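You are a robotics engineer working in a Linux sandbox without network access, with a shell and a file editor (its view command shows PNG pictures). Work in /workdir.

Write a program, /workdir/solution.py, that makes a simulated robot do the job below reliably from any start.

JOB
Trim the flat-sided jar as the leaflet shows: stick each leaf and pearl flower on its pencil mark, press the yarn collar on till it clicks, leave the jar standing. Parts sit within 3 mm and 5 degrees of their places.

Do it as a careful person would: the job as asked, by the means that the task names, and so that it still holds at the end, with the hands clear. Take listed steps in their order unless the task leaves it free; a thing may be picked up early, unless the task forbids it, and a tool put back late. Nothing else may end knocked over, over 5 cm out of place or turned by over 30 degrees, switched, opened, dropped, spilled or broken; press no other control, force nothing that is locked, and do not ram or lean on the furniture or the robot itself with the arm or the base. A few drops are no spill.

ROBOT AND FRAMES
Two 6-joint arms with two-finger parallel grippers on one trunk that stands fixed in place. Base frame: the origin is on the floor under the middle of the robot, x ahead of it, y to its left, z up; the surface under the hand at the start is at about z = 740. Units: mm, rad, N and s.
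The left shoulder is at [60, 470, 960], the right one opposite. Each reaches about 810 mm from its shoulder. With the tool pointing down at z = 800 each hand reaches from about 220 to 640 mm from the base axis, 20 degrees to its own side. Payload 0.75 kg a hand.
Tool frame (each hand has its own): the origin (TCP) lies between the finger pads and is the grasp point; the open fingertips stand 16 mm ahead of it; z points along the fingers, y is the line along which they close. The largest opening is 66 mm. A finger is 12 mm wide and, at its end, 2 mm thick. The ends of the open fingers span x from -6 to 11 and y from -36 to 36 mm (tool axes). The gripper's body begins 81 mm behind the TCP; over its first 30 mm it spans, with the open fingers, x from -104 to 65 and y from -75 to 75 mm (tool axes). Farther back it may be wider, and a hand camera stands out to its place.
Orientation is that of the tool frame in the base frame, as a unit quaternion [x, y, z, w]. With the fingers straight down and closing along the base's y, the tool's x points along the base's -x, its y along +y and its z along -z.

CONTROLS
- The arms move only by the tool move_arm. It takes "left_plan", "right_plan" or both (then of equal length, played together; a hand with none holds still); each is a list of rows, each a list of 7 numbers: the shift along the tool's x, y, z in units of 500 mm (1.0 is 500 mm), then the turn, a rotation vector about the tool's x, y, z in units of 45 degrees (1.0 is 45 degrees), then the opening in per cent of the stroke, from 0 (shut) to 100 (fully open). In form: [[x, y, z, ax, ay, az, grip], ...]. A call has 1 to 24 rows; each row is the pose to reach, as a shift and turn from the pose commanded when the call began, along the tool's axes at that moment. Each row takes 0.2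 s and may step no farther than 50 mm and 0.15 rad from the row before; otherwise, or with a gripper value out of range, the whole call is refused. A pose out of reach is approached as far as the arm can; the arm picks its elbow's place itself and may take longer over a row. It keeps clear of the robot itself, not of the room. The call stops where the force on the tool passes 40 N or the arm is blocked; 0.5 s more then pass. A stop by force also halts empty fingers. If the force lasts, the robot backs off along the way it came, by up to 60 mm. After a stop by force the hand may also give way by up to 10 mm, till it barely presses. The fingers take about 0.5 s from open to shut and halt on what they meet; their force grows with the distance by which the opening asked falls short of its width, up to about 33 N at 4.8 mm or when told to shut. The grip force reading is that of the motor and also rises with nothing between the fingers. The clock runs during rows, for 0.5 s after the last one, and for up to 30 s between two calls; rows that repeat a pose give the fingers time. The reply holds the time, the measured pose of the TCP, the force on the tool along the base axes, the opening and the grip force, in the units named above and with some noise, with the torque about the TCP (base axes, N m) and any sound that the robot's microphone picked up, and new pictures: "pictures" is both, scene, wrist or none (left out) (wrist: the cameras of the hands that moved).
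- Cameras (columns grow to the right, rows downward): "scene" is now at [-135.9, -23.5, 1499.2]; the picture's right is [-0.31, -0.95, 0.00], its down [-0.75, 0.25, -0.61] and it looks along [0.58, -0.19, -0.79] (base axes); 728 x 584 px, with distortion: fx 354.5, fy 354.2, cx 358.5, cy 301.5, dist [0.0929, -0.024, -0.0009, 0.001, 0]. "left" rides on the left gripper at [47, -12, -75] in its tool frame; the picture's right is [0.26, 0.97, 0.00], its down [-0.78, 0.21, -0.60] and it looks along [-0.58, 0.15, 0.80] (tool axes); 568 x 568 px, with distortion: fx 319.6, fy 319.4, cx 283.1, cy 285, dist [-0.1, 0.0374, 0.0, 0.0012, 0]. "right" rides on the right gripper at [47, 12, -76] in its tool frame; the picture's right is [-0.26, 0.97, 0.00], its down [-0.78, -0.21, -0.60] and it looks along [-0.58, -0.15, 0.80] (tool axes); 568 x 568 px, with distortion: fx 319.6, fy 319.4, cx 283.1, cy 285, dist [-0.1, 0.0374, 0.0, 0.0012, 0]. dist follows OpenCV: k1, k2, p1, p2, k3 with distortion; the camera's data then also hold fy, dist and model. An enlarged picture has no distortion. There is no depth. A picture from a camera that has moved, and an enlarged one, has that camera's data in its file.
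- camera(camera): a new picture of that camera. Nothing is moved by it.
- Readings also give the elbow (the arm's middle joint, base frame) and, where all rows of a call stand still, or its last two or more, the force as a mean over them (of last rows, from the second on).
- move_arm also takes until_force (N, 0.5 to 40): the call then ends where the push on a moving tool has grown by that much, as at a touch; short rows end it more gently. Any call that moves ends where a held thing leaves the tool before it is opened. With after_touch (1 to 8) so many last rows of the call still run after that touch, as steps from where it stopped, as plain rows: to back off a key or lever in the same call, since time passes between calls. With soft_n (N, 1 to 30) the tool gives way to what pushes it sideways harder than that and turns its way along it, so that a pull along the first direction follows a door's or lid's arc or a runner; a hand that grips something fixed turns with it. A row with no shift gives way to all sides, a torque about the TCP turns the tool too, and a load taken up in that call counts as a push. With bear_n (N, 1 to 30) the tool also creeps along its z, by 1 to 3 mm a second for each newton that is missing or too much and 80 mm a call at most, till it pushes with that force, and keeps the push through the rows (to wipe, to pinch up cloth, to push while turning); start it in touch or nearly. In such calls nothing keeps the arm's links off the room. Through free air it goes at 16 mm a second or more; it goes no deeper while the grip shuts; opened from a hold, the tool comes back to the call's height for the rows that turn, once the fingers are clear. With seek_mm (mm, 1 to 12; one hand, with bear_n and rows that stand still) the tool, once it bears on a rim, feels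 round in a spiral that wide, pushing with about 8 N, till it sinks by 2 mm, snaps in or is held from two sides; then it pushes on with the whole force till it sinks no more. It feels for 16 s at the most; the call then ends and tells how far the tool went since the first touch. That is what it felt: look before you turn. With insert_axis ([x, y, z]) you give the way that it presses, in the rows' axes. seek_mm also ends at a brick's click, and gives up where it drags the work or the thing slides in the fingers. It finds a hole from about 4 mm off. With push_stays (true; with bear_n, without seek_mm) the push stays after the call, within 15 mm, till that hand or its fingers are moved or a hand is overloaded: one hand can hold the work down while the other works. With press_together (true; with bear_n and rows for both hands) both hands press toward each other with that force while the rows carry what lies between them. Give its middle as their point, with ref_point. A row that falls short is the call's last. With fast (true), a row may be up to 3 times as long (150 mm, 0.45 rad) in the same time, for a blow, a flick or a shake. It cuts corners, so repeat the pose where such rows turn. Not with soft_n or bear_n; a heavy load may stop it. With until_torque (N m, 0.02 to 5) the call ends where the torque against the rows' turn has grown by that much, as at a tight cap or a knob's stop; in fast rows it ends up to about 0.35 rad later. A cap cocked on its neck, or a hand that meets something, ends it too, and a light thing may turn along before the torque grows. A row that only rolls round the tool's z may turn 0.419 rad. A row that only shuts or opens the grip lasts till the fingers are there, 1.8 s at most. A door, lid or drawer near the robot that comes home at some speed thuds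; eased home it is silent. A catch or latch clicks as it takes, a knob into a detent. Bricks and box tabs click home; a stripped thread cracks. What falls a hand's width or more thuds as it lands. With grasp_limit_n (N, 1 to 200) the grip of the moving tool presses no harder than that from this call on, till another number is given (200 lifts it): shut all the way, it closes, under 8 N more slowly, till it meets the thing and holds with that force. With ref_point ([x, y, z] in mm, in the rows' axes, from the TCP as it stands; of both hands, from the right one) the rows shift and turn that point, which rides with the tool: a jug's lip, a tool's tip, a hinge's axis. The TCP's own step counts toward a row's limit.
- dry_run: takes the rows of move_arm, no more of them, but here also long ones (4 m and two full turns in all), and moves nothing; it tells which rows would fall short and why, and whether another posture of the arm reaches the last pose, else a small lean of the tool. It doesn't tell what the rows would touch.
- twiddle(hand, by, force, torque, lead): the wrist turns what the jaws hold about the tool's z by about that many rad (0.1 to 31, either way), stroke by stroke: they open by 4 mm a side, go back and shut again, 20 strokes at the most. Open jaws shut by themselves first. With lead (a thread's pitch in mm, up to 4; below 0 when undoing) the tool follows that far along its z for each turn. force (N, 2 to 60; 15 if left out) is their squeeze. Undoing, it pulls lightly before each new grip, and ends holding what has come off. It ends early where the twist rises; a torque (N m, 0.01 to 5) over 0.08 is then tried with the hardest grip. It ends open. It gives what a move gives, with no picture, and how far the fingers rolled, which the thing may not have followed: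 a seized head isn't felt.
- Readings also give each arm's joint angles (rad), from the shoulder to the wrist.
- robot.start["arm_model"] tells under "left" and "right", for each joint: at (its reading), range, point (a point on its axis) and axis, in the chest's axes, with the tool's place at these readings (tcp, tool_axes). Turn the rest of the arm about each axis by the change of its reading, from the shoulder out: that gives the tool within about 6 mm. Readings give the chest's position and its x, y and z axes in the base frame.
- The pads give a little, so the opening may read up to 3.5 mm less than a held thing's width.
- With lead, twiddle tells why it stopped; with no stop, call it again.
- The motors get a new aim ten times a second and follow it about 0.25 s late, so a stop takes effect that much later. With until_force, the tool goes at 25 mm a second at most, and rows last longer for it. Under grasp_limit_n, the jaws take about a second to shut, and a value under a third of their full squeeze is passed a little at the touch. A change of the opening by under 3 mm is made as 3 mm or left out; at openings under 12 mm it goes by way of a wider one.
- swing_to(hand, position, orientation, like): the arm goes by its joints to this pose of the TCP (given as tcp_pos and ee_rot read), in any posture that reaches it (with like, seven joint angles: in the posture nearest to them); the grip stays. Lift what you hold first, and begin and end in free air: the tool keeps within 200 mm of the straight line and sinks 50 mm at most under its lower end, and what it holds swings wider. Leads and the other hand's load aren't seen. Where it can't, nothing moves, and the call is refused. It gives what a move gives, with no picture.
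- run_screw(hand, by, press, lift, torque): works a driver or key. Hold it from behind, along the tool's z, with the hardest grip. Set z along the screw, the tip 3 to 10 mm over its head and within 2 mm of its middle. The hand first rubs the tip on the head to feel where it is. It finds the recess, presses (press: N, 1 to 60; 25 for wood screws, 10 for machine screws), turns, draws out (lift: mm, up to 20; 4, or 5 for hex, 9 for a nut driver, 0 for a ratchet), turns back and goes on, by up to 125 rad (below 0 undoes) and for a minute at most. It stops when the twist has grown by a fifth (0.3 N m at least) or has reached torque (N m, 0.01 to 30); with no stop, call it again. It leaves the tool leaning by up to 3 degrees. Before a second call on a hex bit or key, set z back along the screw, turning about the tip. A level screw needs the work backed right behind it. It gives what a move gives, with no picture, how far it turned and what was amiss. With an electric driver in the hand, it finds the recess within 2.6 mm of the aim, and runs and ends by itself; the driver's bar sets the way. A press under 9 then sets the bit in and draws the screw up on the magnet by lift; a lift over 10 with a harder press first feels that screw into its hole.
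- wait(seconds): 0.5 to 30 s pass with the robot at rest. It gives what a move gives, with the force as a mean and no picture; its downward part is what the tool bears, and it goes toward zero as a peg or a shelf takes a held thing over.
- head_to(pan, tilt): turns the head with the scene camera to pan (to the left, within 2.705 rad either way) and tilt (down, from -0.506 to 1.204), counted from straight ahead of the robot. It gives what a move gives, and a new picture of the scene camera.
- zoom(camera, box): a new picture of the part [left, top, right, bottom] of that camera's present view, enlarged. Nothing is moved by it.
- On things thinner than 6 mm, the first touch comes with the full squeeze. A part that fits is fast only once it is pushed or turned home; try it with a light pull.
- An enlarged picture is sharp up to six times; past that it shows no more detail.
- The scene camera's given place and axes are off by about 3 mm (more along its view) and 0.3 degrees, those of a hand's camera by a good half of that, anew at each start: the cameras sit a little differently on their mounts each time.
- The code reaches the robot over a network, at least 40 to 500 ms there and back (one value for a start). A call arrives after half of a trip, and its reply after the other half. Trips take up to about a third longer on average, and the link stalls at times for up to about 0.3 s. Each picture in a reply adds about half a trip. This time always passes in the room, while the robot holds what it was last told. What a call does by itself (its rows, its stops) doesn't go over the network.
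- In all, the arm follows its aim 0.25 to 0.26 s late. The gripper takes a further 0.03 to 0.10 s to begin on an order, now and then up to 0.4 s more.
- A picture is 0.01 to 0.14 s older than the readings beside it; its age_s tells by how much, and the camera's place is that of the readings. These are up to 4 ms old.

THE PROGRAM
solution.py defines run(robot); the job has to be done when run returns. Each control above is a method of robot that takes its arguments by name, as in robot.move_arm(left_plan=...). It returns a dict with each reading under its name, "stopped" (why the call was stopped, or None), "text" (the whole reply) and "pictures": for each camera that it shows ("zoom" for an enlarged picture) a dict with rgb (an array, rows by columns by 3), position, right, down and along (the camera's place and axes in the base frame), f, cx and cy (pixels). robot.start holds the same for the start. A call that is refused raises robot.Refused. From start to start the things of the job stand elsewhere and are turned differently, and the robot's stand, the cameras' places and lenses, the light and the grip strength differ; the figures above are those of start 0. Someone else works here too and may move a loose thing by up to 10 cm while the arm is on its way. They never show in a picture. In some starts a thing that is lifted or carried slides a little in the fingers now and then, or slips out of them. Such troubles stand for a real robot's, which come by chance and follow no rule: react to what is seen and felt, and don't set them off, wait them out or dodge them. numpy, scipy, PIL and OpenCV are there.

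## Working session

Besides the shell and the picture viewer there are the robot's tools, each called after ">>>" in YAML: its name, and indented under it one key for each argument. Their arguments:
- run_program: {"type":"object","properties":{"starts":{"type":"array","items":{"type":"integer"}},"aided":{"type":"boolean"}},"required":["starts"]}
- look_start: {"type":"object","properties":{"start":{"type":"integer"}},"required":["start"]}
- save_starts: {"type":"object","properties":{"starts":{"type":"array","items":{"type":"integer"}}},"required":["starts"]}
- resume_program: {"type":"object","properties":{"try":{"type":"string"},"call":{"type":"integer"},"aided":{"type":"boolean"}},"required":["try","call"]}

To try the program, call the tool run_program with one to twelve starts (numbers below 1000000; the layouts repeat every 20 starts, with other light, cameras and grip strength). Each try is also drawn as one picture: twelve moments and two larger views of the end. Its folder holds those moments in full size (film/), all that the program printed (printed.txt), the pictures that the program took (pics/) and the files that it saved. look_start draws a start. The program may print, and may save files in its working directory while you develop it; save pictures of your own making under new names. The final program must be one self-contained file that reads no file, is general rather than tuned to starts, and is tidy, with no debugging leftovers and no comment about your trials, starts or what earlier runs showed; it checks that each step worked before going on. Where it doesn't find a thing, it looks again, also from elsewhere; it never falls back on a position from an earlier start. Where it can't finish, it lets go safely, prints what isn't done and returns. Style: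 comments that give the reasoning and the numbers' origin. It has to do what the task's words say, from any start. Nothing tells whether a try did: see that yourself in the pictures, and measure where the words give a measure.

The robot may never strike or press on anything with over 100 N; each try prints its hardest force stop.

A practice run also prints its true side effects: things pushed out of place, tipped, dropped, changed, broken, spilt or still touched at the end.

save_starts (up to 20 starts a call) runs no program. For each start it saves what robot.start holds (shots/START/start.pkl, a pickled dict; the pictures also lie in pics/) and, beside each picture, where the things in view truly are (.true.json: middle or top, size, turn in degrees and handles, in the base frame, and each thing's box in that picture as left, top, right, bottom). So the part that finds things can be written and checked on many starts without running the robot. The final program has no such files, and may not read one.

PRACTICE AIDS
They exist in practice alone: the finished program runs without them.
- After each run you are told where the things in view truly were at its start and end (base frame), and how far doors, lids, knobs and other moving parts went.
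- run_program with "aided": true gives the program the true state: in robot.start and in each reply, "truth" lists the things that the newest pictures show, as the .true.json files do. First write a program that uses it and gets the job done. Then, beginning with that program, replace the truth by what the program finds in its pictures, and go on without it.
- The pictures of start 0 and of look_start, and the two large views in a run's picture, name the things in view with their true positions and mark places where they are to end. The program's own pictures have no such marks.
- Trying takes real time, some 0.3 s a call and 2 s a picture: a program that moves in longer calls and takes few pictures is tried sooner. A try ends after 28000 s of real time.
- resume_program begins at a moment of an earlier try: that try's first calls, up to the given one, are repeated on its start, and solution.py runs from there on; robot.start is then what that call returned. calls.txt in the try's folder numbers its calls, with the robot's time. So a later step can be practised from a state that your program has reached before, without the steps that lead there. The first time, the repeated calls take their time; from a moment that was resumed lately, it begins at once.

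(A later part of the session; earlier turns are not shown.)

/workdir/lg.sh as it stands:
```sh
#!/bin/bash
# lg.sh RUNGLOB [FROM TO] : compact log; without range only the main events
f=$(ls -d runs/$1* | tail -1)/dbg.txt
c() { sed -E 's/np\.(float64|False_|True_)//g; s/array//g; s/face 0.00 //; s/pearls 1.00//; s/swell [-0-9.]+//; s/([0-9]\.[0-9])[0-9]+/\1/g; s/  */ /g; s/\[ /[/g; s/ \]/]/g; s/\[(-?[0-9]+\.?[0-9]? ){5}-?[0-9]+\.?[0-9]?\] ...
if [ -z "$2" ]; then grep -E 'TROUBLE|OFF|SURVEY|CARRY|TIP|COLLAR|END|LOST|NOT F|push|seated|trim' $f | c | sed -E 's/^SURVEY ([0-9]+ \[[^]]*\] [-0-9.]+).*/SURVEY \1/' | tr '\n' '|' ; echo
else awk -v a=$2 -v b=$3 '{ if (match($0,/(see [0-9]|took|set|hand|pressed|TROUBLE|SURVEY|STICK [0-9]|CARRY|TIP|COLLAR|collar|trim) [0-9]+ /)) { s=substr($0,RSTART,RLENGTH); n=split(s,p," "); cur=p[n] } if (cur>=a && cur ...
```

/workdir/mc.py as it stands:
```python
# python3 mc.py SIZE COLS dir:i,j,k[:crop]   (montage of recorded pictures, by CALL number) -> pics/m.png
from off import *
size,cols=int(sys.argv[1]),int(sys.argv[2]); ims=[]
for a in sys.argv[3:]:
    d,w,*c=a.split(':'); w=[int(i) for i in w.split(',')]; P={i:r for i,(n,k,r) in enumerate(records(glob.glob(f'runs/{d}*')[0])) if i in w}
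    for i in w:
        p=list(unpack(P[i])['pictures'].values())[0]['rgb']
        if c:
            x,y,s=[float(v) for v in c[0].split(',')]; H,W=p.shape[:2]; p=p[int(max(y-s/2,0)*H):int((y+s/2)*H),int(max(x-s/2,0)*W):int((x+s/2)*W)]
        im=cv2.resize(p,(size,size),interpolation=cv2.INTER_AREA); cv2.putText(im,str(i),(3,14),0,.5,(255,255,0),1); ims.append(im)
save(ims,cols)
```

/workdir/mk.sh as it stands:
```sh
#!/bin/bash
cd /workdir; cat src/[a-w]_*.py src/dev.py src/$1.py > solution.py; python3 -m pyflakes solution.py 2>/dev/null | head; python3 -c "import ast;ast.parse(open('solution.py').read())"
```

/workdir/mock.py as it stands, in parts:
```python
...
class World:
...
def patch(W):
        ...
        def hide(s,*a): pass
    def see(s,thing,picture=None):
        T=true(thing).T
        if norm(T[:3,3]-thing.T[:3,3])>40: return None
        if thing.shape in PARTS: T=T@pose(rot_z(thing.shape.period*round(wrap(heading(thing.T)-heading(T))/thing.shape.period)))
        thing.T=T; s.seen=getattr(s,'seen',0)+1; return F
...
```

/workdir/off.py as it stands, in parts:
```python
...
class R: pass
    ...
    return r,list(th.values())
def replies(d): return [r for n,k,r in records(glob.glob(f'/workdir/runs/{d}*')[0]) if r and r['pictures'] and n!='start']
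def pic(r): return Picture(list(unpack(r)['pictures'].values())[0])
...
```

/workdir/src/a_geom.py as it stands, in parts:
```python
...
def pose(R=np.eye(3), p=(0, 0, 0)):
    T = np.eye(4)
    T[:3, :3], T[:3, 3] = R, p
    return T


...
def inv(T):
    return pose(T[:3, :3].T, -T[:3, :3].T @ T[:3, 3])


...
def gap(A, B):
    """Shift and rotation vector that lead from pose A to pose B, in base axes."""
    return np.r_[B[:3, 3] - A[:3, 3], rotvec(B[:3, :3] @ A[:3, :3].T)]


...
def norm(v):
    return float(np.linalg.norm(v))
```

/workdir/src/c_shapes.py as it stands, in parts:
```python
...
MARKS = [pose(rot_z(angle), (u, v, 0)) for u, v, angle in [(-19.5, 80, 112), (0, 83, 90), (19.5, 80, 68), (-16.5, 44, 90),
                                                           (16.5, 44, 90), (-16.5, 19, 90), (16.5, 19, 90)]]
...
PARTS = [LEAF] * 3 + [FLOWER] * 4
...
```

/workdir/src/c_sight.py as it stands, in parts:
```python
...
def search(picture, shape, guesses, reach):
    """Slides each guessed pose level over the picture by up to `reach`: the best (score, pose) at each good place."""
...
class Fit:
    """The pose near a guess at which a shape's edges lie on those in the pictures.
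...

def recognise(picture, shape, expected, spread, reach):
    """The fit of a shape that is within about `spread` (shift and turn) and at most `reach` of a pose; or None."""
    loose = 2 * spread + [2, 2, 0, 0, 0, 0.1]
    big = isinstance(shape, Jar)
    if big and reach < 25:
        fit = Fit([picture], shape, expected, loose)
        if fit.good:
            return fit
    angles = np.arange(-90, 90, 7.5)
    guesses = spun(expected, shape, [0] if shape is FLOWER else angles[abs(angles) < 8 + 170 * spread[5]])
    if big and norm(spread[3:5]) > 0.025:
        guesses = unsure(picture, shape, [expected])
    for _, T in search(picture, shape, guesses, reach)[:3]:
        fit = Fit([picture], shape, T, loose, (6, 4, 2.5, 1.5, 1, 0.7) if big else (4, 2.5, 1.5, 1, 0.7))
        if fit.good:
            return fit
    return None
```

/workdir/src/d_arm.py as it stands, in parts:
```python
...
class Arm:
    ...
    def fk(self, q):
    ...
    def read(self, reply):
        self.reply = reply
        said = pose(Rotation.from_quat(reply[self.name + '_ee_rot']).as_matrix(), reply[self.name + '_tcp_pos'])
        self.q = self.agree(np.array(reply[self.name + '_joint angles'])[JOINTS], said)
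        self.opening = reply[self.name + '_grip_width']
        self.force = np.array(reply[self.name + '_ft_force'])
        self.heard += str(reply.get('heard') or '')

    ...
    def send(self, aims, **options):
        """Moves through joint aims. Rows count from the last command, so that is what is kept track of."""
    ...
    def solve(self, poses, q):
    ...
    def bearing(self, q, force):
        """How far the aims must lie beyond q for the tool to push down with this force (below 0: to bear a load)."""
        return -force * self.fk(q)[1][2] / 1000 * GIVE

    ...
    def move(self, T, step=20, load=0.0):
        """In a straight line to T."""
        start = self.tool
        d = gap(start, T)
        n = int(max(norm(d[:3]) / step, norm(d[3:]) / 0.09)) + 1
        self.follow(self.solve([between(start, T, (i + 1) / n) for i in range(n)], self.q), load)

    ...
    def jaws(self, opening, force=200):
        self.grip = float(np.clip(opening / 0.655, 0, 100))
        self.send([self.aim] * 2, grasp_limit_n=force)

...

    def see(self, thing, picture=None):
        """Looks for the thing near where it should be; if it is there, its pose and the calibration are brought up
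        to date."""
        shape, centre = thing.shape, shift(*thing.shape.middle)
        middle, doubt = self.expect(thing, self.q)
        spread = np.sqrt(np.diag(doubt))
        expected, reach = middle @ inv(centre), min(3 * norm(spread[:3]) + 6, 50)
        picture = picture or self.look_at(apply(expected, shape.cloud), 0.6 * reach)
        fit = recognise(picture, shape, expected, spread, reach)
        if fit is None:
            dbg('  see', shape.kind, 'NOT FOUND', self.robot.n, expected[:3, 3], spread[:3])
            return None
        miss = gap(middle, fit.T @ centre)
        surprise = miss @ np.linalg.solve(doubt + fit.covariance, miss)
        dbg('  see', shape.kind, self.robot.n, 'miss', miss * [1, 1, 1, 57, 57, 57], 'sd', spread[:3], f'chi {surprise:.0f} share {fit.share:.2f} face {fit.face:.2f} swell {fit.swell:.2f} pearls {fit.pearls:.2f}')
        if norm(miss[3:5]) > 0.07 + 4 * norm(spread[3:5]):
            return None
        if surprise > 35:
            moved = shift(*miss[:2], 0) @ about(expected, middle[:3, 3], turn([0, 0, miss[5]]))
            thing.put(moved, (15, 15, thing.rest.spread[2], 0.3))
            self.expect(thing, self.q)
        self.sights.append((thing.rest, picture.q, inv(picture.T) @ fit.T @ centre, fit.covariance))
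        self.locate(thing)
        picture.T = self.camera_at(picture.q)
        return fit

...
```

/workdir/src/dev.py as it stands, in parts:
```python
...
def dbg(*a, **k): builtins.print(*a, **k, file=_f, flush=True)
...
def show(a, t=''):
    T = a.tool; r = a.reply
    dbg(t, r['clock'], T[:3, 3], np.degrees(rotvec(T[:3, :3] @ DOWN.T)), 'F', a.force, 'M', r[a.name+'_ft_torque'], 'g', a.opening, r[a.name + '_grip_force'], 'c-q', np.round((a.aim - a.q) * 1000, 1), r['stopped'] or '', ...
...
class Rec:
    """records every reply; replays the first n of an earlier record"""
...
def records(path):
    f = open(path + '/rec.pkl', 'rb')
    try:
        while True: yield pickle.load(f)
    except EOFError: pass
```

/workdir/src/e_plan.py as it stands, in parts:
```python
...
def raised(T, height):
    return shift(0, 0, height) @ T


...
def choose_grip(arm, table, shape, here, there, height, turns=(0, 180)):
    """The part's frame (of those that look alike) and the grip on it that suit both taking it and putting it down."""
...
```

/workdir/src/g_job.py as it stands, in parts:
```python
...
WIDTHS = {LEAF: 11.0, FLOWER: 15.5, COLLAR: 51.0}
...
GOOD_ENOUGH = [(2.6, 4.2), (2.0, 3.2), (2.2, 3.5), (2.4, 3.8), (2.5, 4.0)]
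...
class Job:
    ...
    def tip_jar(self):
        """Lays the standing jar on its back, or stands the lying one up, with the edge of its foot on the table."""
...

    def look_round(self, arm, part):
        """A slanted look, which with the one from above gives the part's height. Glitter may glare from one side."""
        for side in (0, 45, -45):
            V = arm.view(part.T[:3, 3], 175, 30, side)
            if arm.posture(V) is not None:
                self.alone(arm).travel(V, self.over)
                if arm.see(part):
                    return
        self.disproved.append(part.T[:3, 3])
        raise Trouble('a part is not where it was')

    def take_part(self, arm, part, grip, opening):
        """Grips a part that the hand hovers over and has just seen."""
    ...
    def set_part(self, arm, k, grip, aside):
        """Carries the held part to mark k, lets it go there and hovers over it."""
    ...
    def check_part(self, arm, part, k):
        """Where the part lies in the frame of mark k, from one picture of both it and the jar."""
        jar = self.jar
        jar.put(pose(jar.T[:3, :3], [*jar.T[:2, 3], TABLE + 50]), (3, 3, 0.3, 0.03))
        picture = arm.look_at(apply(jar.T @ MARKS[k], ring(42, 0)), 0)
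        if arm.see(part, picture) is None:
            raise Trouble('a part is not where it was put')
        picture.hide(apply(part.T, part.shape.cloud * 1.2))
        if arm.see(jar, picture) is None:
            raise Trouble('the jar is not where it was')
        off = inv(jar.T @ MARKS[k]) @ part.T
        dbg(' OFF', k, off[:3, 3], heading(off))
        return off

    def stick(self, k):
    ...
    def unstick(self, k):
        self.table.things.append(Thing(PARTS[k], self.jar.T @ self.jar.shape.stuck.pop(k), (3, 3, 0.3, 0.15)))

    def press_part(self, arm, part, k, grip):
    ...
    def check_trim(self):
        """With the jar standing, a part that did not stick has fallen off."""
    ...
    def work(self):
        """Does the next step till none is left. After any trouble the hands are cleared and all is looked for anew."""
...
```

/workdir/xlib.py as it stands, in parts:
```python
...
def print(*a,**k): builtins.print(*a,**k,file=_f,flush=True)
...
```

View /workdir/pics/m.png

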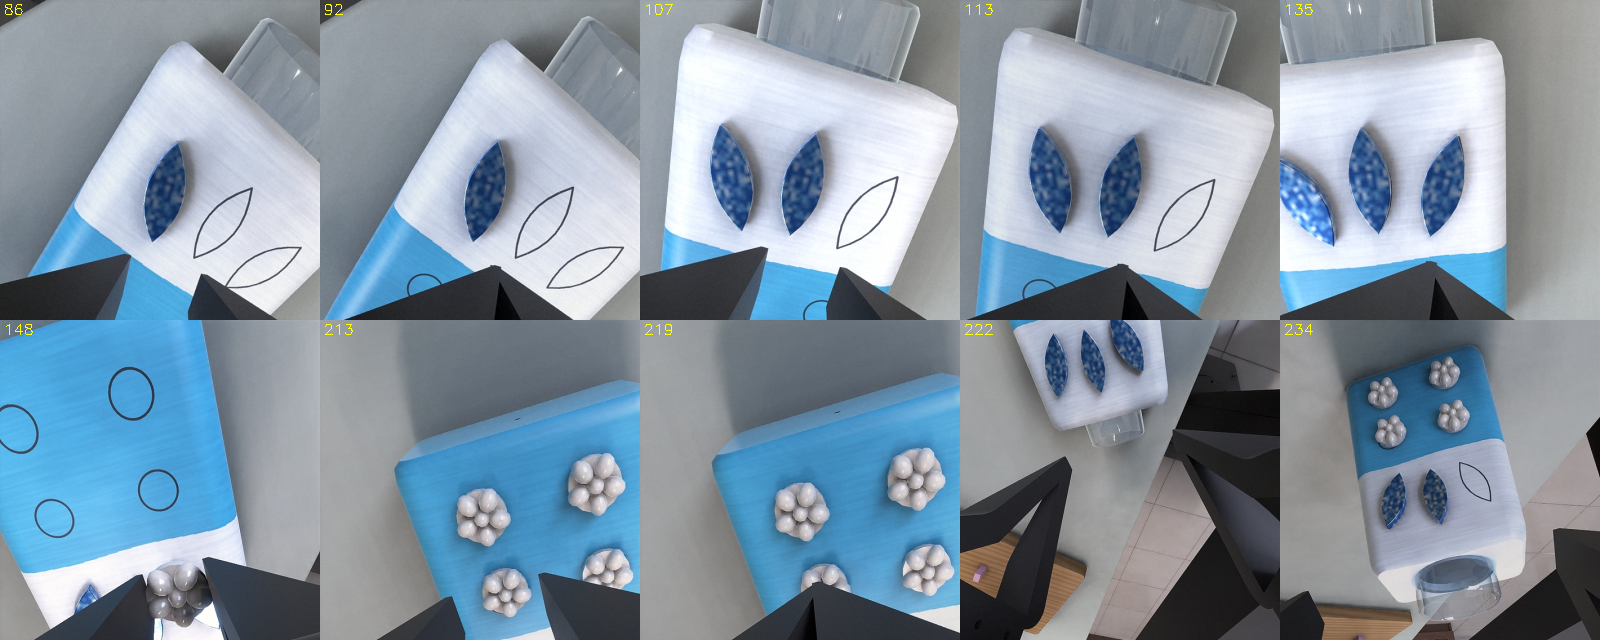

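```bash
cd /workdir && cat > pr.py <<'EOF'
from off import *
import re
rows=[]
for d in sorted(glob.glob('runs/024*')+glob.glob('runs/025*')):
    L=open(d+'/dbg.txt').read().split('\n'); R={i:(n,k,r) for i,(n,k,r) in enumerate(records(d))}
    for l in L:
        if l.startswith('STICK'): k=int(l.split()[1])
        if l.startswith('  pressed'):
            n=int(l.split()[1]); a='left' if k<3 else 'right'; g=lambda i,key:np.array(R[i][2][a+key])
            T=lambda i:pose(Rotation.from_quat(g(i,'_ee_rot')).as_matrix(),g(i,'_tcp_pos'))
            rel=lambda i,j:(inv(T(i))@T(j))[:3,3]
            Rt=T(n-2)[:3,:3].T
            rows.append((d[5:],k,n,np.r_[Rt@g(n-2,'_ft_force'),Rt@g(n-1,'_ft_force'),Rt@g(n,'_ft_force'),rel(n-2,n-1),rel(n-1,n)]))
X=np.array([r[3] for r in rows if r[1]<3]); print(len(X)); print(X.mean(0).round(1)); print(X.std(0).round(1)); print(X.min(0).round(1)); print(X.max(0).round(1))
for r in rows:
    if r[1]<3 and ('t56' in r[0] or 't69' in r[0]): print(r[:3],r[3].round(1))
EOF
python3 pr.py
```

```text
72
[ -0.4  -0.2  -2.2  -0.6  -0.  -17.2   2.5   0.6  -5.1   0.5   0.1   1.7   0.   -0.1  -0.2]
[1.3 0.8 1.9 3.  1.4 1.5 3.  1.7 2.7 0.5 0.3 0.9 0.2 0.1 0.1]
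[ -2.3  -3.3 -10.5  -6.5  -3.3 -21.8  -4.8  -3.4 -11.2  -0.7  -0.8   0.   -0.3  -0.4  -0.5]
[  6.    1.4  -0.7   5.8   2.7 -14.2   8.    5.7  -1.    1.7   0.7   3.5   0.7   0.3   0.1]
('024_start56', 0, 81) [ -1.3  -0.3  -1.   -0.2  -1.2 -15.2   3.5   0.9  -3.    0.1   0.3   2.3   0.1   0.   -0.2]
('024_start56', 1, 103) [ -0.1  -0.   -1.2  -2.2   0.2 -16.8   5.3  -0.7  -1.1   1.1   0.3   2.7   0.5  -0.1  -0.2]
('024_start56', 2, 124) [ -1.4   1.2  -1.6  -6.    1.9 -17.1  -2.3   1.4  -4.8   0.7  -0.    2.    0.2  -0.2  -0.2]
('025_start56', 0, 90) [ -1.1  -0.2  -1.9  -4.5  -1.8 -17.5   3.7   2.5  -2.7   0.5   0.3   2.    0.1   0.   -0.2]
('025_start56', 1, 111) [ -2.2  -0.7  -2.    0.1  -0.5 -15.7   2.5   0.6  -4.9   0.4  -0.    2.4   0.   -0.   -0.2]
('025_start56', 2, 133) [  0.6  -0.3  -1.2   0.6  -1.4 -16.8   5.8  -2.   -5.    1.6  -0.3   3.    0.   -0.1  -0.2]
('025_start69', 0, 94) [ -0.1   0.2  -1.3   1.6   0.8 -16.5   1.4   1.3  -4.    0.8   0.4   2.6  -0.2   0.1  -0.5]
('025_start69', 0, 130) [ -0.4   0.5  -1.5   0.9  -1.2 -16.9   0.1  -0.3  -3.5   0.7   0.4   3.1   0.   -0.   -0.2]
('025_start69', 0, 210) [ -0.6   0.   -1.2  -3.6  -2.  -18.7   4.7   3.5  -1.8   0.8   0.    2.    0.4   0.3  -0.4]
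('025_start69', 1, 253) [ -1.3   0.2  -1.4  -3.9  -0.3 -16.5   1.3   0.1  -4.1   0.2  -0.    1.2   0.1   0.1  -0.3]
('025_start69', 2, 275) [ -0.7  -1.3  -1.7  -2.1  -0.1 -17.3   3.3  -0.9  -5.9   0.2  -0.6   1.9   0.1  -0.1  -0.2]
```

```bash
cd /workdir && cp -r src old/src_025 && cat > src/x9.py <<'EOF'
class Cut(Exception): pass
def upto(robot, d, N):
    rec = Rec(robot, '/workdir/runs/' + d, N); job = Job(rec); stick = job.stick
    def cut(k):
        if rec.n >= N: raise Cut
        stick(k)
    job.stick = cut
    try: job.work()
    except Cut: pass
    job.stick = stick
    return job
def run(robot):
    job = upto(robot, '025_start56', 92)
    job.tip_jar()
    try: job.check_trim(); print('all there')
    except Trouble as t: print(t, list(job.jar.shape.stuck))
EOF
./mk.sh x9
```

```text
(no output)
```

>>> resume_program:
  try: "025_start56"
  call: 92

```text
start 56: the program ran to its end; ended at 213 s after 25 calls; force stops 0; side effects: none; picture: runs/026_start56/film.png
truly, at the start (base frame, mm): flat-sided jar middle [427.0, -95.0, 804.0], turned -3.0 degrees; glitter leaf middle [349.0, 271.0, 772.0], turned -105.0 degrees; glitter leaf middle [411.0, 253.0, 772.0], turned -105.0 degrees; glitter leaf middle [474.0, 236.0, 772.0], turned -105.0 degrees; large pearl flower middle [422.0, -244.0, 773.0], turned -101.0 degrees; large pearl flower middle [407.0, -317.0, 773.0], turned -84.0 degrees; large pearl flower middle [496.0, -258.0, 773.0], turned -67.0 degrees; large pearl flower middle [481.0, -332.0, 773.0], turned -50.0 degrees; yarn collar middle [509.0, 353.0, 766.0], turned -63.0 degrees; leaf board middle [421.0, 287.0, 755.0], turned -105.0 degrees; flower board middle [457.0, -296.0, 755.0], turned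 -101.0 degrees
truly, at the end (base frame, mm): flat-sided jar middle [368.0, -102.0, 804.0], turned 31.0 degrees; glitter leaf middle [348.0, 271.0, 772.0], turned -106.0 degrees; glitter leaf middle [356.0, -149.0, 745.0], turned 70.0 degrees; glitter leaf middle [474.0, 236.0, 772.0], turned -106.0 degrees; large pearl flower middle [422.0, -244.0, 773.0], turned -101.0 degrees; large pearl flower middle [407.0, -317.0, 773.0], turned -84.0 degrees; large pearl flower middle [496.0, -258.0, 773.0], turned -67.0 degrees; yarn collar middle [509.0, 353.0, 766.0], turned -63.0 degrees; flower board middle [457.0, -296.0, 755.0], turned -101.0 degrees; leaf board middle [420.0, 287.0, 755.0], turned -106.0 degrees
a part has come off the jar []
```

```bash
cd /workdir && cat > src/x9.py <<'EOF'
class Cut(Exception): pass
def upto(robot, d, N):
    rec = Rec(robot, '/workdir/runs/' + d, N); job = Job(rec); stick = job.stick
    def cut(k):
        if rec.n >= N: raise Cut
        stick(k)
    job.stick = cut
    try: job.work()
    except Cut: pass
    job.stick = stick
    return job
def push(self, force, rows):
    aim, more = self.aim.copy(), self.bearing(self.q, force)
    self.send([aim + more / 2] + [aim + more] * rows)
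    pressed, T = self.force[2], self.tool; show(self, 'pressed')
    up = np.linalg.solve(self.fk(self.q + self.offsets)[1], [0, 0, 15, 0, 0, 0])
    self.send([aim - more + up]); show(self, 'up')
    return pressed, T
Arm.push = push
def run(robot):
    job = upto(robot, '025_start56', 89)
    job.tip_jar()
    try: job.check_trim(); print('all there')
    except Trouble as t: print(t, list(job.jar.shape.stuck))
EOF
./mk.sh x9
```

```text
(no output)
```

>>> resume_program:
  try: "025_start56"
  call: 89

```text
start 56: the program ran to its end; ended at 219 s after 28 calls; force stops 0; side effects: none; picture: runs/027_start56/film.png
truly, at the start (base frame, mm): flat-sided jar middle [427.0, -95.0, 804.0], turned -3.0 degrees; glitter leaf middle [349.0, 271.0, 772.0], turned -105.0 degrees; glitter leaf middle [411.0, 253.0, 772.0], turned -105.0 degrees; glitter leaf middle [474.0, 236.0, 772.0], turned -105.0 degrees; large pearl flower middle [422.0, -244.0, 773.0], turned -101.0 degrees; large pearl flower middle [407.0, -317.0, 773.0], turned -84.0 degrees; large pearl flower middle [496.0, -258.0, 773.0], turned -67.0 degrees; large pearl flower middle [481.0, -332.0, 773.0], turned -50.0 degrees; yarn collar middle [509.0, 353.0, 766.0], turned -63.0 degrees; leaf board middle [421.0, 287.0, 755.0], turned -105.0 degrees; flower board middle [457.0, -296.0, 755.0], turned -101.0 degrees
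truly, at the end (base frame, mm): flat-sided jar middle [366.0, -99.0, 804.0], turned 30.0 degrees; glitter leaf middle [348.0, 271.0, 772.0], turned -106.0 degrees; glitter leaf middle [379.0, -139.0, 742.0], turned 158.0 degrees; glitter leaf middle [474.0, 236.0, 772.0], turned -106.0 degrees; large pearl flower middle [422.0, -244.0, 773.0], turned -101.0 degrees; large pearl flower middle [407.0, -317.0, 773.0], turned -84.0 degrees; large pearl flower middle [496.0, -258.0, 773.0], turned -67.0 degrees; yarn collar middle [509.0, 353.0, 766.0], turned -63.0 degrees; flower board middle [457.0, -296.0, 755.0], turned -101.0 degrees; leaf board middle [420.0, 287.0, 755.0], turned -106.0 degrees
a part has come off the jar []
```

```bash
cd /workdir && tail -22 runs/027_start56/dbg.txt | cut -c1-200 | grep -E "^pressed|^up|OFF" ; python3 - <<'EOF'
s=open('/workdir/src/x9.py').read()
a=s.index("    up = np.linalg"); b=s.index("    return pressed, T")
s=s[:a]+"""    self.send([aim + more] * 20); show(self, 'held')
    self.send([aim + more / 2, aim]); show(self, 'eased')
"""+s[b:]
open('/workdir/src/x9.py','w').write(s)
EOF
./mk.sh x9; cat src/x9.py | tail -16
```

```text
 OFF 0 [ 0.3  -0.35 -0.24] -0.10192954642432982
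pressed 150.1 [306.87 -14.29 808.62] [ -0.07   0.02 -36.94] F [ 3.1 -3.8 17.5] M [0.08, 0.0, -0.03] g 0.0 18.5 c-q [ 1.5 17.  10.   1.8  3.   2.3]  []
up 168.5 [307.46 -14.9  820.71] [  0.05   0.1  -36.85] F [ 0.5 -0.8 -2.6] M [-0.07, -0.06, 0.01] g 0.0 19.3 c-q [  1.7 -42.1 -10.8   2.3   1.7   0.9]  []
 OFF 0 [ 0.26 -0.38 -0.64] -0.010790867619029039
    except Cut: pass
    job.stick = stick
    return job
def push(self, force, rows):
    aim, more = self.aim.copy(), self.bearing(self.q, force)
    self.send([aim + more / 2] + [aim + more] * rows)
    pressed, T = self.force[2], self.tool; show(self, 'pressed')
    self.send([aim + more] * 20); show(self, 'held')
    self.send([aim + more / 2, aim]); show(self, 'eased')
    return pressed, T
Arm.push = push
def run(robot):
    job = upto(robot, '025_start56', 89)
    job.tip_jar()
    try: job.check_trim(); print('all there')
    except Trouble as t: print(t, list(job.jar.shape.stuck))
```

>>> resume_program:
  try: "025_start56"
  call: 89

```text
start 56: the program ran to its end; ended at 223 s after 29 calls; force stops 0; side effects: none; picture: runs/028_start56/film.png
truly, at the start (base frame, mm): flat-sided jar middle [427.0, -95.0, 804.0], turned -3.0 degrees; glitter leaf middle [349.0, 271.0, 772.0], turned -105.0 degrees; glitter leaf middle [411.0, 253.0, 772.0], turned -105.0 degrees; glitter leaf middle [474.0, 236.0, 772.0], turned -105.0 degrees; large pearl flower middle [422.0, -244.0, 773.0], turned -101.0 degrees; large pearl flower middle [407.0, -317.0, 773.0], turned -84.0 degrees; large pearl flower middle [496.0, -258.0, 773.0], turned -67.0 degrees; large pearl flower middle [481.0, -332.0, 773.0], turned -50.0 degrees; yarn collar middle [509.0, 353.0, 766.0], turned -63.0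 degrees; leaf board middle [421.0, 287.0, 755.0], turned -105.0 degrees; flower board middle [457.0, -296.0, 755.0], turned -101.0 degrees
truly, at the end (base frame, mm): flat-sided jar middle [369.0, -99.0, 804.0], turned 30.0 degrees; glitter leaf middle [348.0, 271.0, 772.0], turned -106.0 degrees; glitter leaf middle [353.0, -152.0, 742.0], turned 2.0 degrees; large pearl flower middle [422.0, -244.0, 773.0], turned -101.0 degrees; large pearl flower middle [407.0, -317.0, 773.0], turned -84.0 degrees; large pearl flower middle [496.0, -258.0, 773.0], turned -67.0 degrees; yarn collar middle [509.0, 353.0, 766.0], turned -63.0 degrees; flower board middle [457.0, -296.0, 755.0], turned -101.0 degrees; leaf board middle [420.0, 287.0, 755.0], turned -106.0 degrees
a part has come off the jar []
```

```bash
cd /workdir && cat > rg.py <<'EOF'
import glob,re
v=lambda s:[float(x) for x in re.findall(r'-?\d+\.?\d*(?:e-?\d+)?',s.replace('float64',''))]
for d in sorted(glob.glob('runs/023*')+glob.glob('runs/024*')+glob.glob('runs/025*')):
    if any(x in d for x in('025_start31','t67','t69')): continue
    seq=[];k=None
    for l in open(d+'/dbg.txt'):
        if l.startswith('STICK'): seq=[];k=l.split()[1]
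        if l.startswith('   approach') and seq: 
            f=v(l)[-1]; z=v(l)[2]
            if f>4.5: seq.append(f'a{f:.0f}({z:.1f})')
        if l.startswith('  set'): seq.append(f'SET{v(l)[-1]:.0f}')
        if l.startswith('  took') and seq: seq.append(f'took{v(l)[-1]:.0f}')
        if l.startswith('  pressed') and sum(s.startswith('SET') for s in seq)>1: print(d[5:],k,*seq)
EOF
python3 rg.py; W=130 ./lg.sh 025_start56 64 84 | grep -E "see 1|hand|took"; python3 mc.py 400 4 025_start56:72,76,81,86
```

```text
023_start21 1 SET2 took4 SET2
023_start21 2 SET13 a15(-0.3) took12 a12(-0.6) SET12 a10(-1.6) a13(-1.4)
023_start21 6 SET1 took5 SET2
023_start22 2 SET2 a12(3.4) a8(0.1) took6 SET2
023_start22 3 SET2 took4 SET4 a7(-0.7) took8 SET1
023_start22 4 SET1 took6 a9(1.0) a7(1.3) a9(1.3) a10(0.1) SET10 a9(-0.7)
023_start23 3 SET0 took4 SET2
023_start23 4 SET2 took6 SET2
023_start23 5 SET2 took3 SET1
023_start24 1 SET1 took6 SET1
023_start24 3 SET2 took4 SET2 a6(0.1)
023_start24 4 SET7 took6 SET2 a7(-0.2)
023_start24 5 SET1 took4 SET3
024_start31 3 SET1 took7 SET1
024_start31 5 SET2 took2 SET2
024_start31 6 SET1 a5(-1.3) a5(3.5) a5(-1.0) took10 SET1
024_start34 1 SET1 took3 SET3
024_start34 4 SET1 took3 SET1
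024_start45 4 SET1 took9 SET1
024_start45 5 SET2 a5(-1.0) took5 a5(-0.7) SET5
024_start52 6 SET1 took4 SET2
025_start56 0 SET5 took5 SET3
025_start70 3 SET1 a5(-0.8) took7 SET1
025_start73 3 SET2 took6 SET1
025_start77 1 SET1 took2 SET2
025_start77 5 SET2 took6 SET1
025_start78 5 SET2 took4 SET1
 see 1 66 miss [-1.3 -0.4 -0.3 0.0 -0. 0.2] sd [3.6 1.8 3.8] chi 0 share 1.0 
 took 70 9.0 [3.2 0. 17.1] [-1.1 -0.3 1.3]
 in hand 72 (([-1.3 , 0.1, -0.2, 0.0, 0.0, 6.9]), (1.0))
 see 1 76 miss [3.3 -0.8 -0.7 -0. -0. -0.7] sd [4.3 3.4 0.8] chi 1 share 1.0 
 took 79 9.0 [2.9 0. 15.7] [-1.4 5.5 5.3]
 in hand 81 (([-1.6, 0.6, -0.5 , 0.0, 0.0, -0.2]), (1.0))
```

View /workdir/pics/m.png

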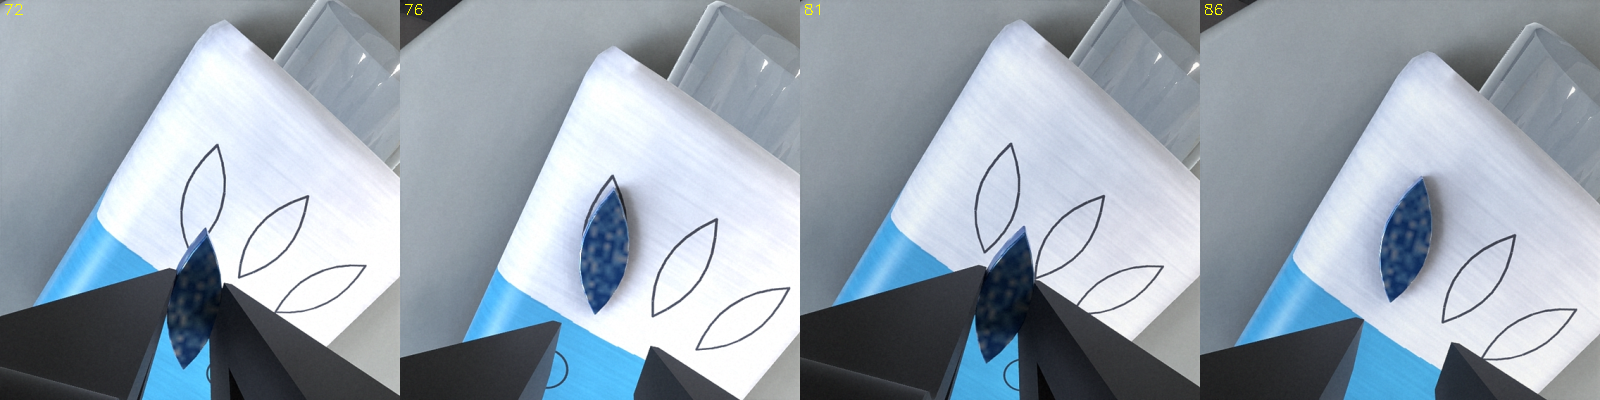

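```bash
cd /workdir && python3 - <<'EOF'
def sub(path, old, new):
    s=open(path).read(); assert s.count(old)==1,(path,old,s.count(old)); open(path,'w').write(s.replace(old,new))
sub('src/c_sight.py',"def recognise(picture, shape, expected, spread, reach):","def recognise(picture, shape, expected, spread, reach, others=()):")
sub('src/c_sight.py',"""    for _, T in search(picture, shape, guesses, reach)[:3]:
        fit = Fit(""","""    found = [T for _, T in search(picture, shape, guesses, reach) if all(norm(gap(T, other)[:2]) > 7 for other in others)]
    for T in found[:3]:
        fit = Fit(""")
sub('src/d_arm.py',"    def see(self, thing, picture=None):","    def see(self, thing, picture=None, others=()):")
sub('src/d_arm.py',"recognise(picture, shape, expected, spread, reach)","recognise(picture, shape, expected, spread, reach, others)")
s=open('src/g_job.py').read()
s=s.replace("arm.see(part, picture)","arm.see(part, picture, self.others(part))").replace("arm.see(part)","arm.see(part, others=self.others(part))")
s=s.replace("    def look_round(self","""    def others(self, part):
        \"\"\"The poses of the parts that could be taken for this one.\"\"\"
        return ([self.jar.T @ T for T in self.jar.shape.stuck.values()]
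                + [thing.T for thing in self.table.things if thing is not part])

    def look_round(self""")
open('src/g_job.py','w').write(s)
sub('mock.py',"def see(s,thing,picture=None):","def see(s,thing,picture=None,others=()):")
s=open('src/x9.py').read()
open('src/x9.py','w').write(s[:s.index("def push")]+'''
def hover(job, k):
    arm = job.arms[k > 2]; job.unstick(k); part = job.table.things[-1]
    _, grip = choose_grip(arm, job.table, PARTS[k], part.T, job.jar.T @ MARKS[k], 0.5)
    return arm, part, grip
def press(job, arm, part, k, grip, force, rows):
    push = arm.push; arm.push = lambda f, r: push(force, rows)
    try: job.press_part(arm, part, k, grip)
    except Trouble as t: print(k, t); job.jar.shape.stuck[k] = MARKS[k]; job.table.things.remove(part)
    del arm.push
def again(job, k, force, rows):
    arm, part, grip = hover(job, k)
    job.check_part(arm, part, k)
    job.take_part(arm, part, grip, WIDTHS[part.shape] + 4.5)
    for h in (1.5, 3, 4.5, 6, 8): arm.move(raised(part.T @ grip, h)); show(arm, 'lift')
    job.set_part(arm, k, grip, (0, 0)); job.check_part(arm, part, k)
    press(job, arm, part, k, grip, force, rows)
def held_push(job, k, force):
    arm = job.arms[k > 2]; jaws = arm.jaws
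    def opening(w, f=200):
        if arm.held and w > 5 and force: dbg('HELD PUSH', k, arm.push(force, 5)[0])
        jaws(w, f)
    arm.jaws = opening
    def skip(arm, part, k, grip): job.jar.shape.stuck[k] = inv(job.jar.T) @ part.T; job.table.things.remove(part)
    job.press_part = skip
    job.stick(k)
    del arm.jaws, job.press_part
def run(robot):
    job = upto(robot, '025_start56', 92)
    GOOD_ENOUGH[0] = (5, 9)
    arm, part, grip = hover(job, 0); press(job, arm, part, 0, grip, 22, 12)
    job.stick(1); again(job, 1, 12, 5)
    held_push(job, 2, 2); again(job, 2, 12, 5)
    job.stick(3); again(job, 3, 22, 12)
    held_push(job, 4, 6)
    held_push(job, 5, 1)
    held_push(job, 6, 0); arm, part, grip = hover(job, 6); press(job, arm, part, 6, grip, 2, 3)
    job.tip_jar()
    try: job.check_trim(); print('all there')
    except Trouble as t: print(t, list(job.jar.shape.stuck))
''')
EOF
./mk.sh x9
```

```text
(no output)
```

>>> resume_program:
  try: "025_start56"
  call: 92

```text
start 56: the program ran to its end; ended at 561 s after 241 calls; force stops 0; side effects: none; picture: runs/029_start56/film.png
truly, at the start (base frame, mm): flat-sided jar middle [427.0, -95.0, 804.0], turned -3.0 degrees; glitter leaf middle [349.0, 271.0, 772.0], turned -105.0 degrees; glitter leaf middle [411.0, 253.0, 772.0], turned -105.0 degrees; glitter leaf middle [474.0, 236.0, 772.0], turned -105.0 degrees; large pearl flower middle [422.0, -244.0, 773.0], turned -101.0 degrees; large pearl flower middle [407.0, -317.0, 773.0], turned -84.0 degrees; large pearl flower middle [496.0, -258.0, 773.0], turned -67.0 degrees; large pearl flower middle [481.0, -332.0, 773.0], turned -50.0 degrees; yarn collar middle [509.0, 353.0, 766.0], turned -63.0 degrees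; leaf board middle [421.0, 287.0, 755.0], turned -105.0 degrees; flower board middle [457.0, -296.0, 755.0], turned -101.0 degrees
truly, at the end (base frame, mm): flat-sided jar middle [363.0, -103.0, 804.0], turned 28.0 degrees; glitter leaf middle [359.0, -136.0, 820.0], turned 28.0 degrees; large pearl flower middle [432.0, -181.0, 743.0], turned 107.0 degrees; yarn collar middle [509.0, 353.0, 766.0], turned -63.0 degrees; flower board middle [457.0, -297.0, 755.0], turned -101.0 degrees; leaf board middle [420.0, 287.0, 755.0], turned -106.0 degrees; jar leaflet middle [735.0, 25.0, 873.0], turned -85.0 degrees
6 a part was not pressed on
a part has come off the jar [0, 1, 2, 3, 6]
```

```bash
cd /workdir && d=$(ls -d runs/029*); awk '/pressed 90/{f=1} f' $d/dbg.txt | grep -E "pressed|HELD|^lift|  set|took|trim" | sed -E 's/np.float64//g; s/ M \[.*//; s/\[[^]]*\] F/F/; s/([0-9]\.[0-9])[0-9]+/\1/g; s/  */ /g' | cut -c1-150
```

```text
 pressed 90 17.5 [ 0.7 0.4 -1.4 ] 
 pressed 97 27.2 [-0.4 0.5 -2.1] 
 took 110 9.0 [ 3.2 0. 16.6 ] [ 0.9 -0.3 3.9]
 set 114 [0.1 0. 2.1]
 pressed 122 16.3 [ 0.6 -0.2 -1.4] 
 took 129 9.0 [ 2.8 0. 15.6] [0.3 0.3 3.5]
lift 239.2 [318.6 -1.8 805.2] F [ 4.2 -8. -0.4]
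lift 240.0 [318.1 -0.9 805.1 ] F [-0.1 1.1 -1.8]
lift 240.8 [318.9 -1. 805.4] F [-0.4 -0.2 -2.2]
lift 241.5 [317.2 -1.6 805.9 ] F [ 0.6 0.2 -2. ]
lift 242.3 [318.9 -0.1 807.1] F [ 1.2 -0.8 -2.1]
 set 137 [ 0.1 -0.8 2.1]
 pressed 144 16.1 [-0.4 0.3 -2.4] 
 took 154 9.0 [ 3.1 0. 17.3 ] [-0.4 0.3 2. ]
 set 157 [ 1.1 -0.6 1.3]
HELD PUSH 2 7.8
 took 165 8.5 [ 3.2 0. 16.2] [-1.6 3.3 2.8]
 set 168 [ 1.2 -0.5 5. ]
HELD PUSH 2 4.6
 took 176 9.0 [ 3.8 0. 16. ] [-1.2 3.3 3. ]
 set 180 [ 0.3 -0.8 0.3]
HELD PUSH 2 10.6
 took 189 8.5 [ 3.2 0. 16.7] [-1.4 3.4 3.7]
lift 324.9 [335.9 9.4 805.3] F [ 0.1 -0.8 -2.1]
lift 325.7 [337.0 8.0 805.4] F [ 0.8 -1.1 -2.2]
lift 326.5 [336.8 9.7 805.8] F [-1. 0. -2.3]
lift 327.3 [334.6 8.2 806.2] F [-1.2 -0.1 -2.8]
lift 328.1 [337. 10.0 806.9] F [ 0.4 -1.3 -2.2]
 set 200 [-0.2 -0.6 1.5]
 pressed 208 15.7 [ 0.3 0.4 -1.6] 
 took 222 14.2 [ 4.1 0. 18.0] [-1.5 -0.6 2.5]
 set 225 [-0.2 0.9 1.6]
 pressed 232 17.0 [ 1.7 -0.7 -0.6 ] 
 took 238 14.0 [ 3.7 0. 15.2] [0.4 0.3 5.6]
lift 402.0 [319.6 -40.8 808.0] F [-0.7 -1.4 -2.1]
lift 402.8 [322. -43.0 807.2] F [ 2.1 4.7 -0.7]
lift 403.5 [318.3 -43.6 805.8] F [ 2.5 4.2 -2.2]
lift 404.3 [321.8 -43.7 809.2] F [ 0.4 0.7 -2.5]
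lift 405.1 [319.2 -42.4 809.7 ] F [ 3.2 5.5 -2.5]
 set 246 [-0.2 0.4 1.5]
 pressed 253 23.8 [ 0.2 -1.2 -0.4] 
 took 262 14.0 [ 3.5 0. 15.8] [-3.2 -1.5 2.9]
 set 265 [ 0.1 -0.2 1.5]
HELD PUSH 4 12.0
 took 279 14.0 [ 3.9 0. 17.5] [-0.6 -0.3 5.8]
 set 284 [0.6 0.5 1.7]
HELD PUSH 5 0.8
 took 296 14.0 [ 3.3 0. 16.5] [-4.1 -2.3 1.7]
 set 301 [ 0.3 -0.8 1.6]
 pressed 308 5.5 [ 0.5 0.0 -1.4] 
 settle [ 1.1 -1.5 0.5] [-0.2 0.5 2.2]
 settle [-1.4 -0.6 0.2] [-1.5 -6.5 1.6]
 trim 322 [(0, (0.9), 1.0), (1, (0.9), 1.0), (2, (0.9), 1.0), (3, (0.8), (0.1)), (4, (0.0), (0.0)), (5, (0.0), (0.0)), (6, (0.8), (0.0))]
 trim 324 [(4, (0.0), (0.0)), (5, (0.0), (0.0))]
 trim 326 [(4, (0.0), (0.0)), (5, (0.0), (0.0))]
```

```bash
cd /workdir && python3 - <<'EOF'
s=open('src/x9.py').read()
open('src/x10.py','w').write(s)
open('src/x9.py','w').write(s[:s.index("def hover")]+'''
def push(self, force, rows):
    aim, more = self.aim.copy(), self.bearing(self.q, force)
    self.send([aim + more / 2] + [aim + more] * rows)
    pressed, T = self.force[2], self.tool; show(self, 'pressed')
    self.send([aim + 1.9 * more] * 8); show(self, 'harder')
    self.send([aim + more / 2, aim]); show(self, 'eased')
    return pressed, T
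Arm.push = push
def run(robot):
    job = upto(robot, '025_start56', 89)
    job.tip_jar()
    try: job.check_trim(); print('all there')
    except Trouble as t: print(t, list(job.jar.shape.stuck))
''')
EOF
./mk.sh x9
```

```text
(no output)
```

>>> resume_program:
  try: "025_start56"
  call: 89

```text
start 56: the program ran to its end; ended at 217 s after 29 calls; force stops 0; side effects: none; picture: runs/030_start56/film.png
truly, at the start (base frame, mm): flat-sided jar middle [427.0, -95.0, 804.0], turned -3.0 degrees; glitter leaf middle [349.0, 271.0, 772.0], turned -105.0 degrees; glitter leaf middle [411.0, 253.0, 772.0], turned -105.0 degrees; glitter leaf middle [474.0, 236.0, 772.0], turned -105.0 degrees; large pearl flower middle [422.0, -244.0, 773.0], turned -101.0 degrees; large pearl flower middle [407.0, -317.0, 773.0], turned -84.0 degrees; large pearl flower middle [496.0, -258.0, 773.0], turned -67.0 degrees; large pearl flower middle [481.0, -332.0, 773.0], turned -50.0 degrees; yarn collar middle [509.0, 353.0, 766.0], turned -63.0 degrees; leaf board middle [421.0, 287.0, 755.0], turned -105.0 degrees; flower board middle [457.0, -296.0, 755.0], turned -101.0 degrees
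truly, at the end (base frame, mm): flat-sided jar middle [370.0, -101.0, 804.0], turned 30.0 degrees; glitter leaf middle [348.0, 271.0, 772.0], turned -106.0 degrees; glitter leaf middle [362.0, -150.0, 745.0], turned 75.0 degrees; large pearl flower middle [422.0, -244.0, 773.0], turned -101.0 degrees; large pearl flower middle [407.0, -317.0, 773.0], turned -84.0 degrees; large pearl flower middle [496.0, -258.0, 773.0], turned -67.0 degrees; yarn collar middle [509.0, 353.0, 766.0], turned -63.0 degrees; flower board middle [457.0, -296.0, 755.0], turned -101.0 degrees; leaf board middle [420.0, 287.0, 755.0], turned -106.0 degrees
a part has come off the jar []
```

```bash
cd /workdir && grep -E "^pressed|^harder|^eased" runs/030*/dbg.txt | cut -c1-150; sed -i "s/self.send(\[aim + 1.9 \* more\] \* 8); show(self, 'harder')/self.send([aim - more \/ 2] * 3); show(self, 'off'); self.send([aim + more \/ 2] + [aim + more] * rows); show(self, 'harder')/" src/x9.py; ./mk.sh x9
```

```text
pressed 150.1 [306.87 -14.29 808.62] [ -0.07   0.02 -36.94] F [ 3.1 -3.8 17.5] M [0.08, 0.0, -0.03] g 0.0 18.5 c-q [ 1.5 17.  10.   1.8  3.   2.3]  []
harder 165.4 [306.92 -13.99 808.41] [ -0.14   0.12 -36.9 ] F [-0.1  0.8 25.6] M [-0.03, -0.09, -0.03] g 0.0 19.3 c-q [ 2.6 39.5 22.  -0.4  3.7  3.6]  
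eased 166.4 [306.78 -13.75 808.72] [ -0.03   0.17 -36.91] F [-2.   3.4  2.9] M [-0.06, -0.11, -0.02] g 0.0 19.3 c-q [ 2.2 -7.2 -5.2  0.5  0.6  3.1]  [
```

>>> resume_program:
  try: "025_start56"
  call: 89

```text
start 56: the program ran to its end; ended at 202 s after 19 calls; force stops 0; side effects: none; picture: runs/031_start56/film.png
truly, at the start (base frame, mm): flat-sided jar middle [427.0, -95.0, 804.0], turned -3.0 degrees; glitter leaf middle [349.0, 271.0, 772.0], turned -105.0 degrees; glitter leaf middle [411.0, 253.0, 772.0], turned -105.0 degrees; glitter leaf middle [474.0, 236.0, 772.0], turned -105.0 degrees; large pearl flower middle [422.0, -244.0, 773.0], turned -101.0 degrees; large pearl flower middle [407.0, -317.0, 773.0], turned -84.0 degrees; large pearl flower middle [496.0, -258.0, 773.0], turned -67.0 degrees; large pearl flower middle [481.0, -332.0, 773.0], turned -50.0 degrees; yarn collar middle [509.0, 353.0, 766.0], turned -63.0 degrees; leaf board middle [421.0, 287.0, 755.0], turned -105.0 degrees; flower board middle [457.0, -296.0, 755.0], turned -101.0 degrees
truly, at the end (base frame, mm): flat-sided jar middle [365.0, -96.0, 804.0], turned 31.0 degrees; glitter leaf middle [348.0, 271.0, 772.0], turned -106.0 degrees; glitter leaf middle [363.0, -129.0, 820.0], turned 31.0 degrees; glitter leaf middle [474.0, 236.0, 772.0], turned -106.0 degrees; large pearl flower middle [407.0, -317.0, 773.0], turned -84.0 degrees; yarn collar middle [509.0, 353.0, 766.0], turned -63.0 degrees; flower board middle [457.0, -296.0, 755.0], turned -101.0 degrees; leaf board middle [420.0, 287.0, 755.0], turned -106.0 degrees; jar leaflet middle [735.0, 25.0, 873.0], turned -85.0 degrees
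all there
```

```bash
cd /workdir && grep -E "^pressed|^off|^harder|^eased" runs/031*/dbg.txt | cut -c1-150
```

```text
pressed 150.1 [306.87 -14.29 808.62] [ -0.07   0.02 -36.94] F [ 3.1 -3.8 17.5] M [0.08, 0.0, -0.03] g 0.0 18.5 c-q [ 1.5 17.  10.   1.8  3.   2.3]  []
off 171.5 [306.64 -13.96 809.5 ] [ -0.07   0.25 -36.9 ] F [-1.6  3.3 -0.2] M [0.06, -0.05, -0.04] g 0.0 18.7 c-q [  2.3 -19.2 -10.3  -1.1  -2.5   3.5]
harder 173.3 [306.18 -13.85 808.41] [ -0.04   0.16 -36.9 ] F [-0.3  2.4 16.5] M [-0.05, 0.06, 0.01] g 0.0 18.5 c-q [ 1.2 17.8  7.8  0.5  2.3  1.8]  []
eased 174.3 [305.93 -13.28 808.79] [  0.14   0.42 -36.8 ] F [-3.4  4.8  2.1] M [-0.12, -0.1, -0.02] g 0.0 18.7 c-q [ 1.6 -7.9 -3.6 -0.6 -5.3  0.9]  []
```

```bash
cd /workdir
python3 - <<'EOF'
from off import *
R=list(records('runs/025_start69'))
for i,(n,k,r) in enumerate(R):
    if r and r.get('stopped'):
        a='left' if 'left_plan' in k else 'right'; p=R[i-1][2]
        print(i,r['clock'],r['stopped'][:30],len(k[a+'_plan']),r[a+'_tcp_pos'],r[a+'_grip_width'],r[a+'_grip_force'],r.get('heard'),'| before',p.get('clock'),p.get(a+'_tcp_pos'),p.get(a+'_grip_width'),p.get(a+'_grip_force'))
print([i for i,(n,k,r) in enumerate(R) if r and r['pictures'] and (60<i<235 or 305<i<330 or 398<i<420 or 458<i<475)])
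EOF
grep SURVEY runs/025_start69/dbg.txt | cut -c1-260 | sed -E 's/\.0//g' | head -11
```

```text
68 140.2 stopped in row 18 (left hand): 18 [347.0, -29.2, 847.1] 0.0 22.1 None | before 135.2 [404.0, 195.7, 788.3] 8.4 17.0
142 302.6 stopped in row 6 (left hand):  8 [351.1, -7.8, 817.5] 0.0 21.9 None | before None None None None
310 653.7 stopped in row 10 (right hand) 19 [472.6, -136.1, 832.7] 0.0 5.9 None | before 650.3 [553.4, -233.2, 787.1] 14.3 9.6
400 857.5 stopped in row 4 (right hand): 8 [417.8, -38.7, 841.4] 0.0 0.0 None | before None None None None
[61, 64, 71, 72, 73, 74, 76, 78, 80, 86, 90, 96, 98, 99, 100, 101, 102, 103, 104, 105, 106, 107, 108, 109, 111, 113, 116, 121, 126, 132, 134, 136, 141, 146, 147, 148, 149, 150, 151, 152, 154, 156, 158, 165, 171, 179, 187, 188, 189, 190, 192, 194, 196, 201, 206, 212, 214, 217, 230, 231, 232, 233, 306, 314, 315, 316, 317, 319, 321, 324, 326, 329, 399, 404, 405, 406, 407, 408, 409, 411, 413, 415, 460, 461, 462, 463, 464, 465, 466, 467, 468, 469, 470, 471, 473]
SURVEY 16 [479.33 -52.62 740.  ] -89.85294871441569 True [(0, [481, 314, 760]), (1, [536, 197, 766]), (1, [406, 199, 766]), (1, [471, 198, 766]), (2, [555, -236, 766]), (2, [478, -310, 766]), (2, [480, -234, 766]), (2,
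SURVEY 74 [409.22 -66.93 790.  ] 44.49943046463704 True [(0, [482, 314, 760]), (1, [537, 197, 766]), (1, [472, 198, 766]), (1, [457, 116, 740]), (2, [556, -236, 766]), (2, [479, -310, 766]), (2, [554, -312, 766]), (2, 
SURVEY 109 [408.39 -66.63 790.  ] 44.49115039663053 True [(0, [481, 314, 760]), (1, [536, 198, 766]), (1, [471, 198, 766]), (2, [555, -236, 766]), (2, [553, -311, 766]), (2, [478, -309, 766]), (2, [480, -234, 766])]
SURVEY 152 [407.96 -66.34 790.  ] 44.34661986391211 True [(0, [482, 314, 760]), (1, [452, 193, 766]), (2, [555, -236, 766]), (2, [478, -309, 766]), (2, [480, -234, 766]), (2, [553, -311, 766]), (1, [360, -0, 790])]
SURVEY 190 [407.75 -65.18 790.  ] 43.48218036667836 True [(0, [482, 314, 760]), (1, [388, 241, 766]), (1, [452, 193, 766]), (2, [556, -236, 766]), (2, [479, -310, 766]), (2, [481, -234, 766]), (2, [554, -312, 766])]
SURVEY 233 [406.13 -64.15 790.  ] 43.711900125799914 True [(0, [472, 311, 760]), (1, [376, 241, 766]), (1, [418, 170, 766]), (2, [555, -236, 766]), (2, [553, -311, 766]), (2, [478, -309, 766]), (2, [480, -234, 766])]
SURVEY 317 [405.77 -63.9  790.  ] 43.80091030450346 True [(0, [472, 310, 760]), (2, [477, -310, 766]), (2, [552, -312, 766]), (2, [493, -165, 740])]
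SURVEY 340 [406.25 -63.98 790.  ] 43.81708580058228 True [(0, [473, 310, 760]), (2, [478, -311, 766]), (2, [553, -312, 766])]
SURVEY 409 [403.55 -64.7  790.  ] 43.56345887523485 True [(0, [472, 311, 760]), (2, [409, -34, 790])]
SURVEY 471 [4327 -99.83 740.  ] 42.93561692394799 True [(0, [472, 311, 760])]
SURVEY 532 [397.8  -657 790.  ] 42.945632935798315 True [(0, [473, 310, 761])]
```

```bash
cd /workdir && python3 mc.py 320 5 025_start69:64,72,76,78,86,90,96,141,147,152,165,171,179,192,214,217,319,321,326,411
```

```text
(no output)
```

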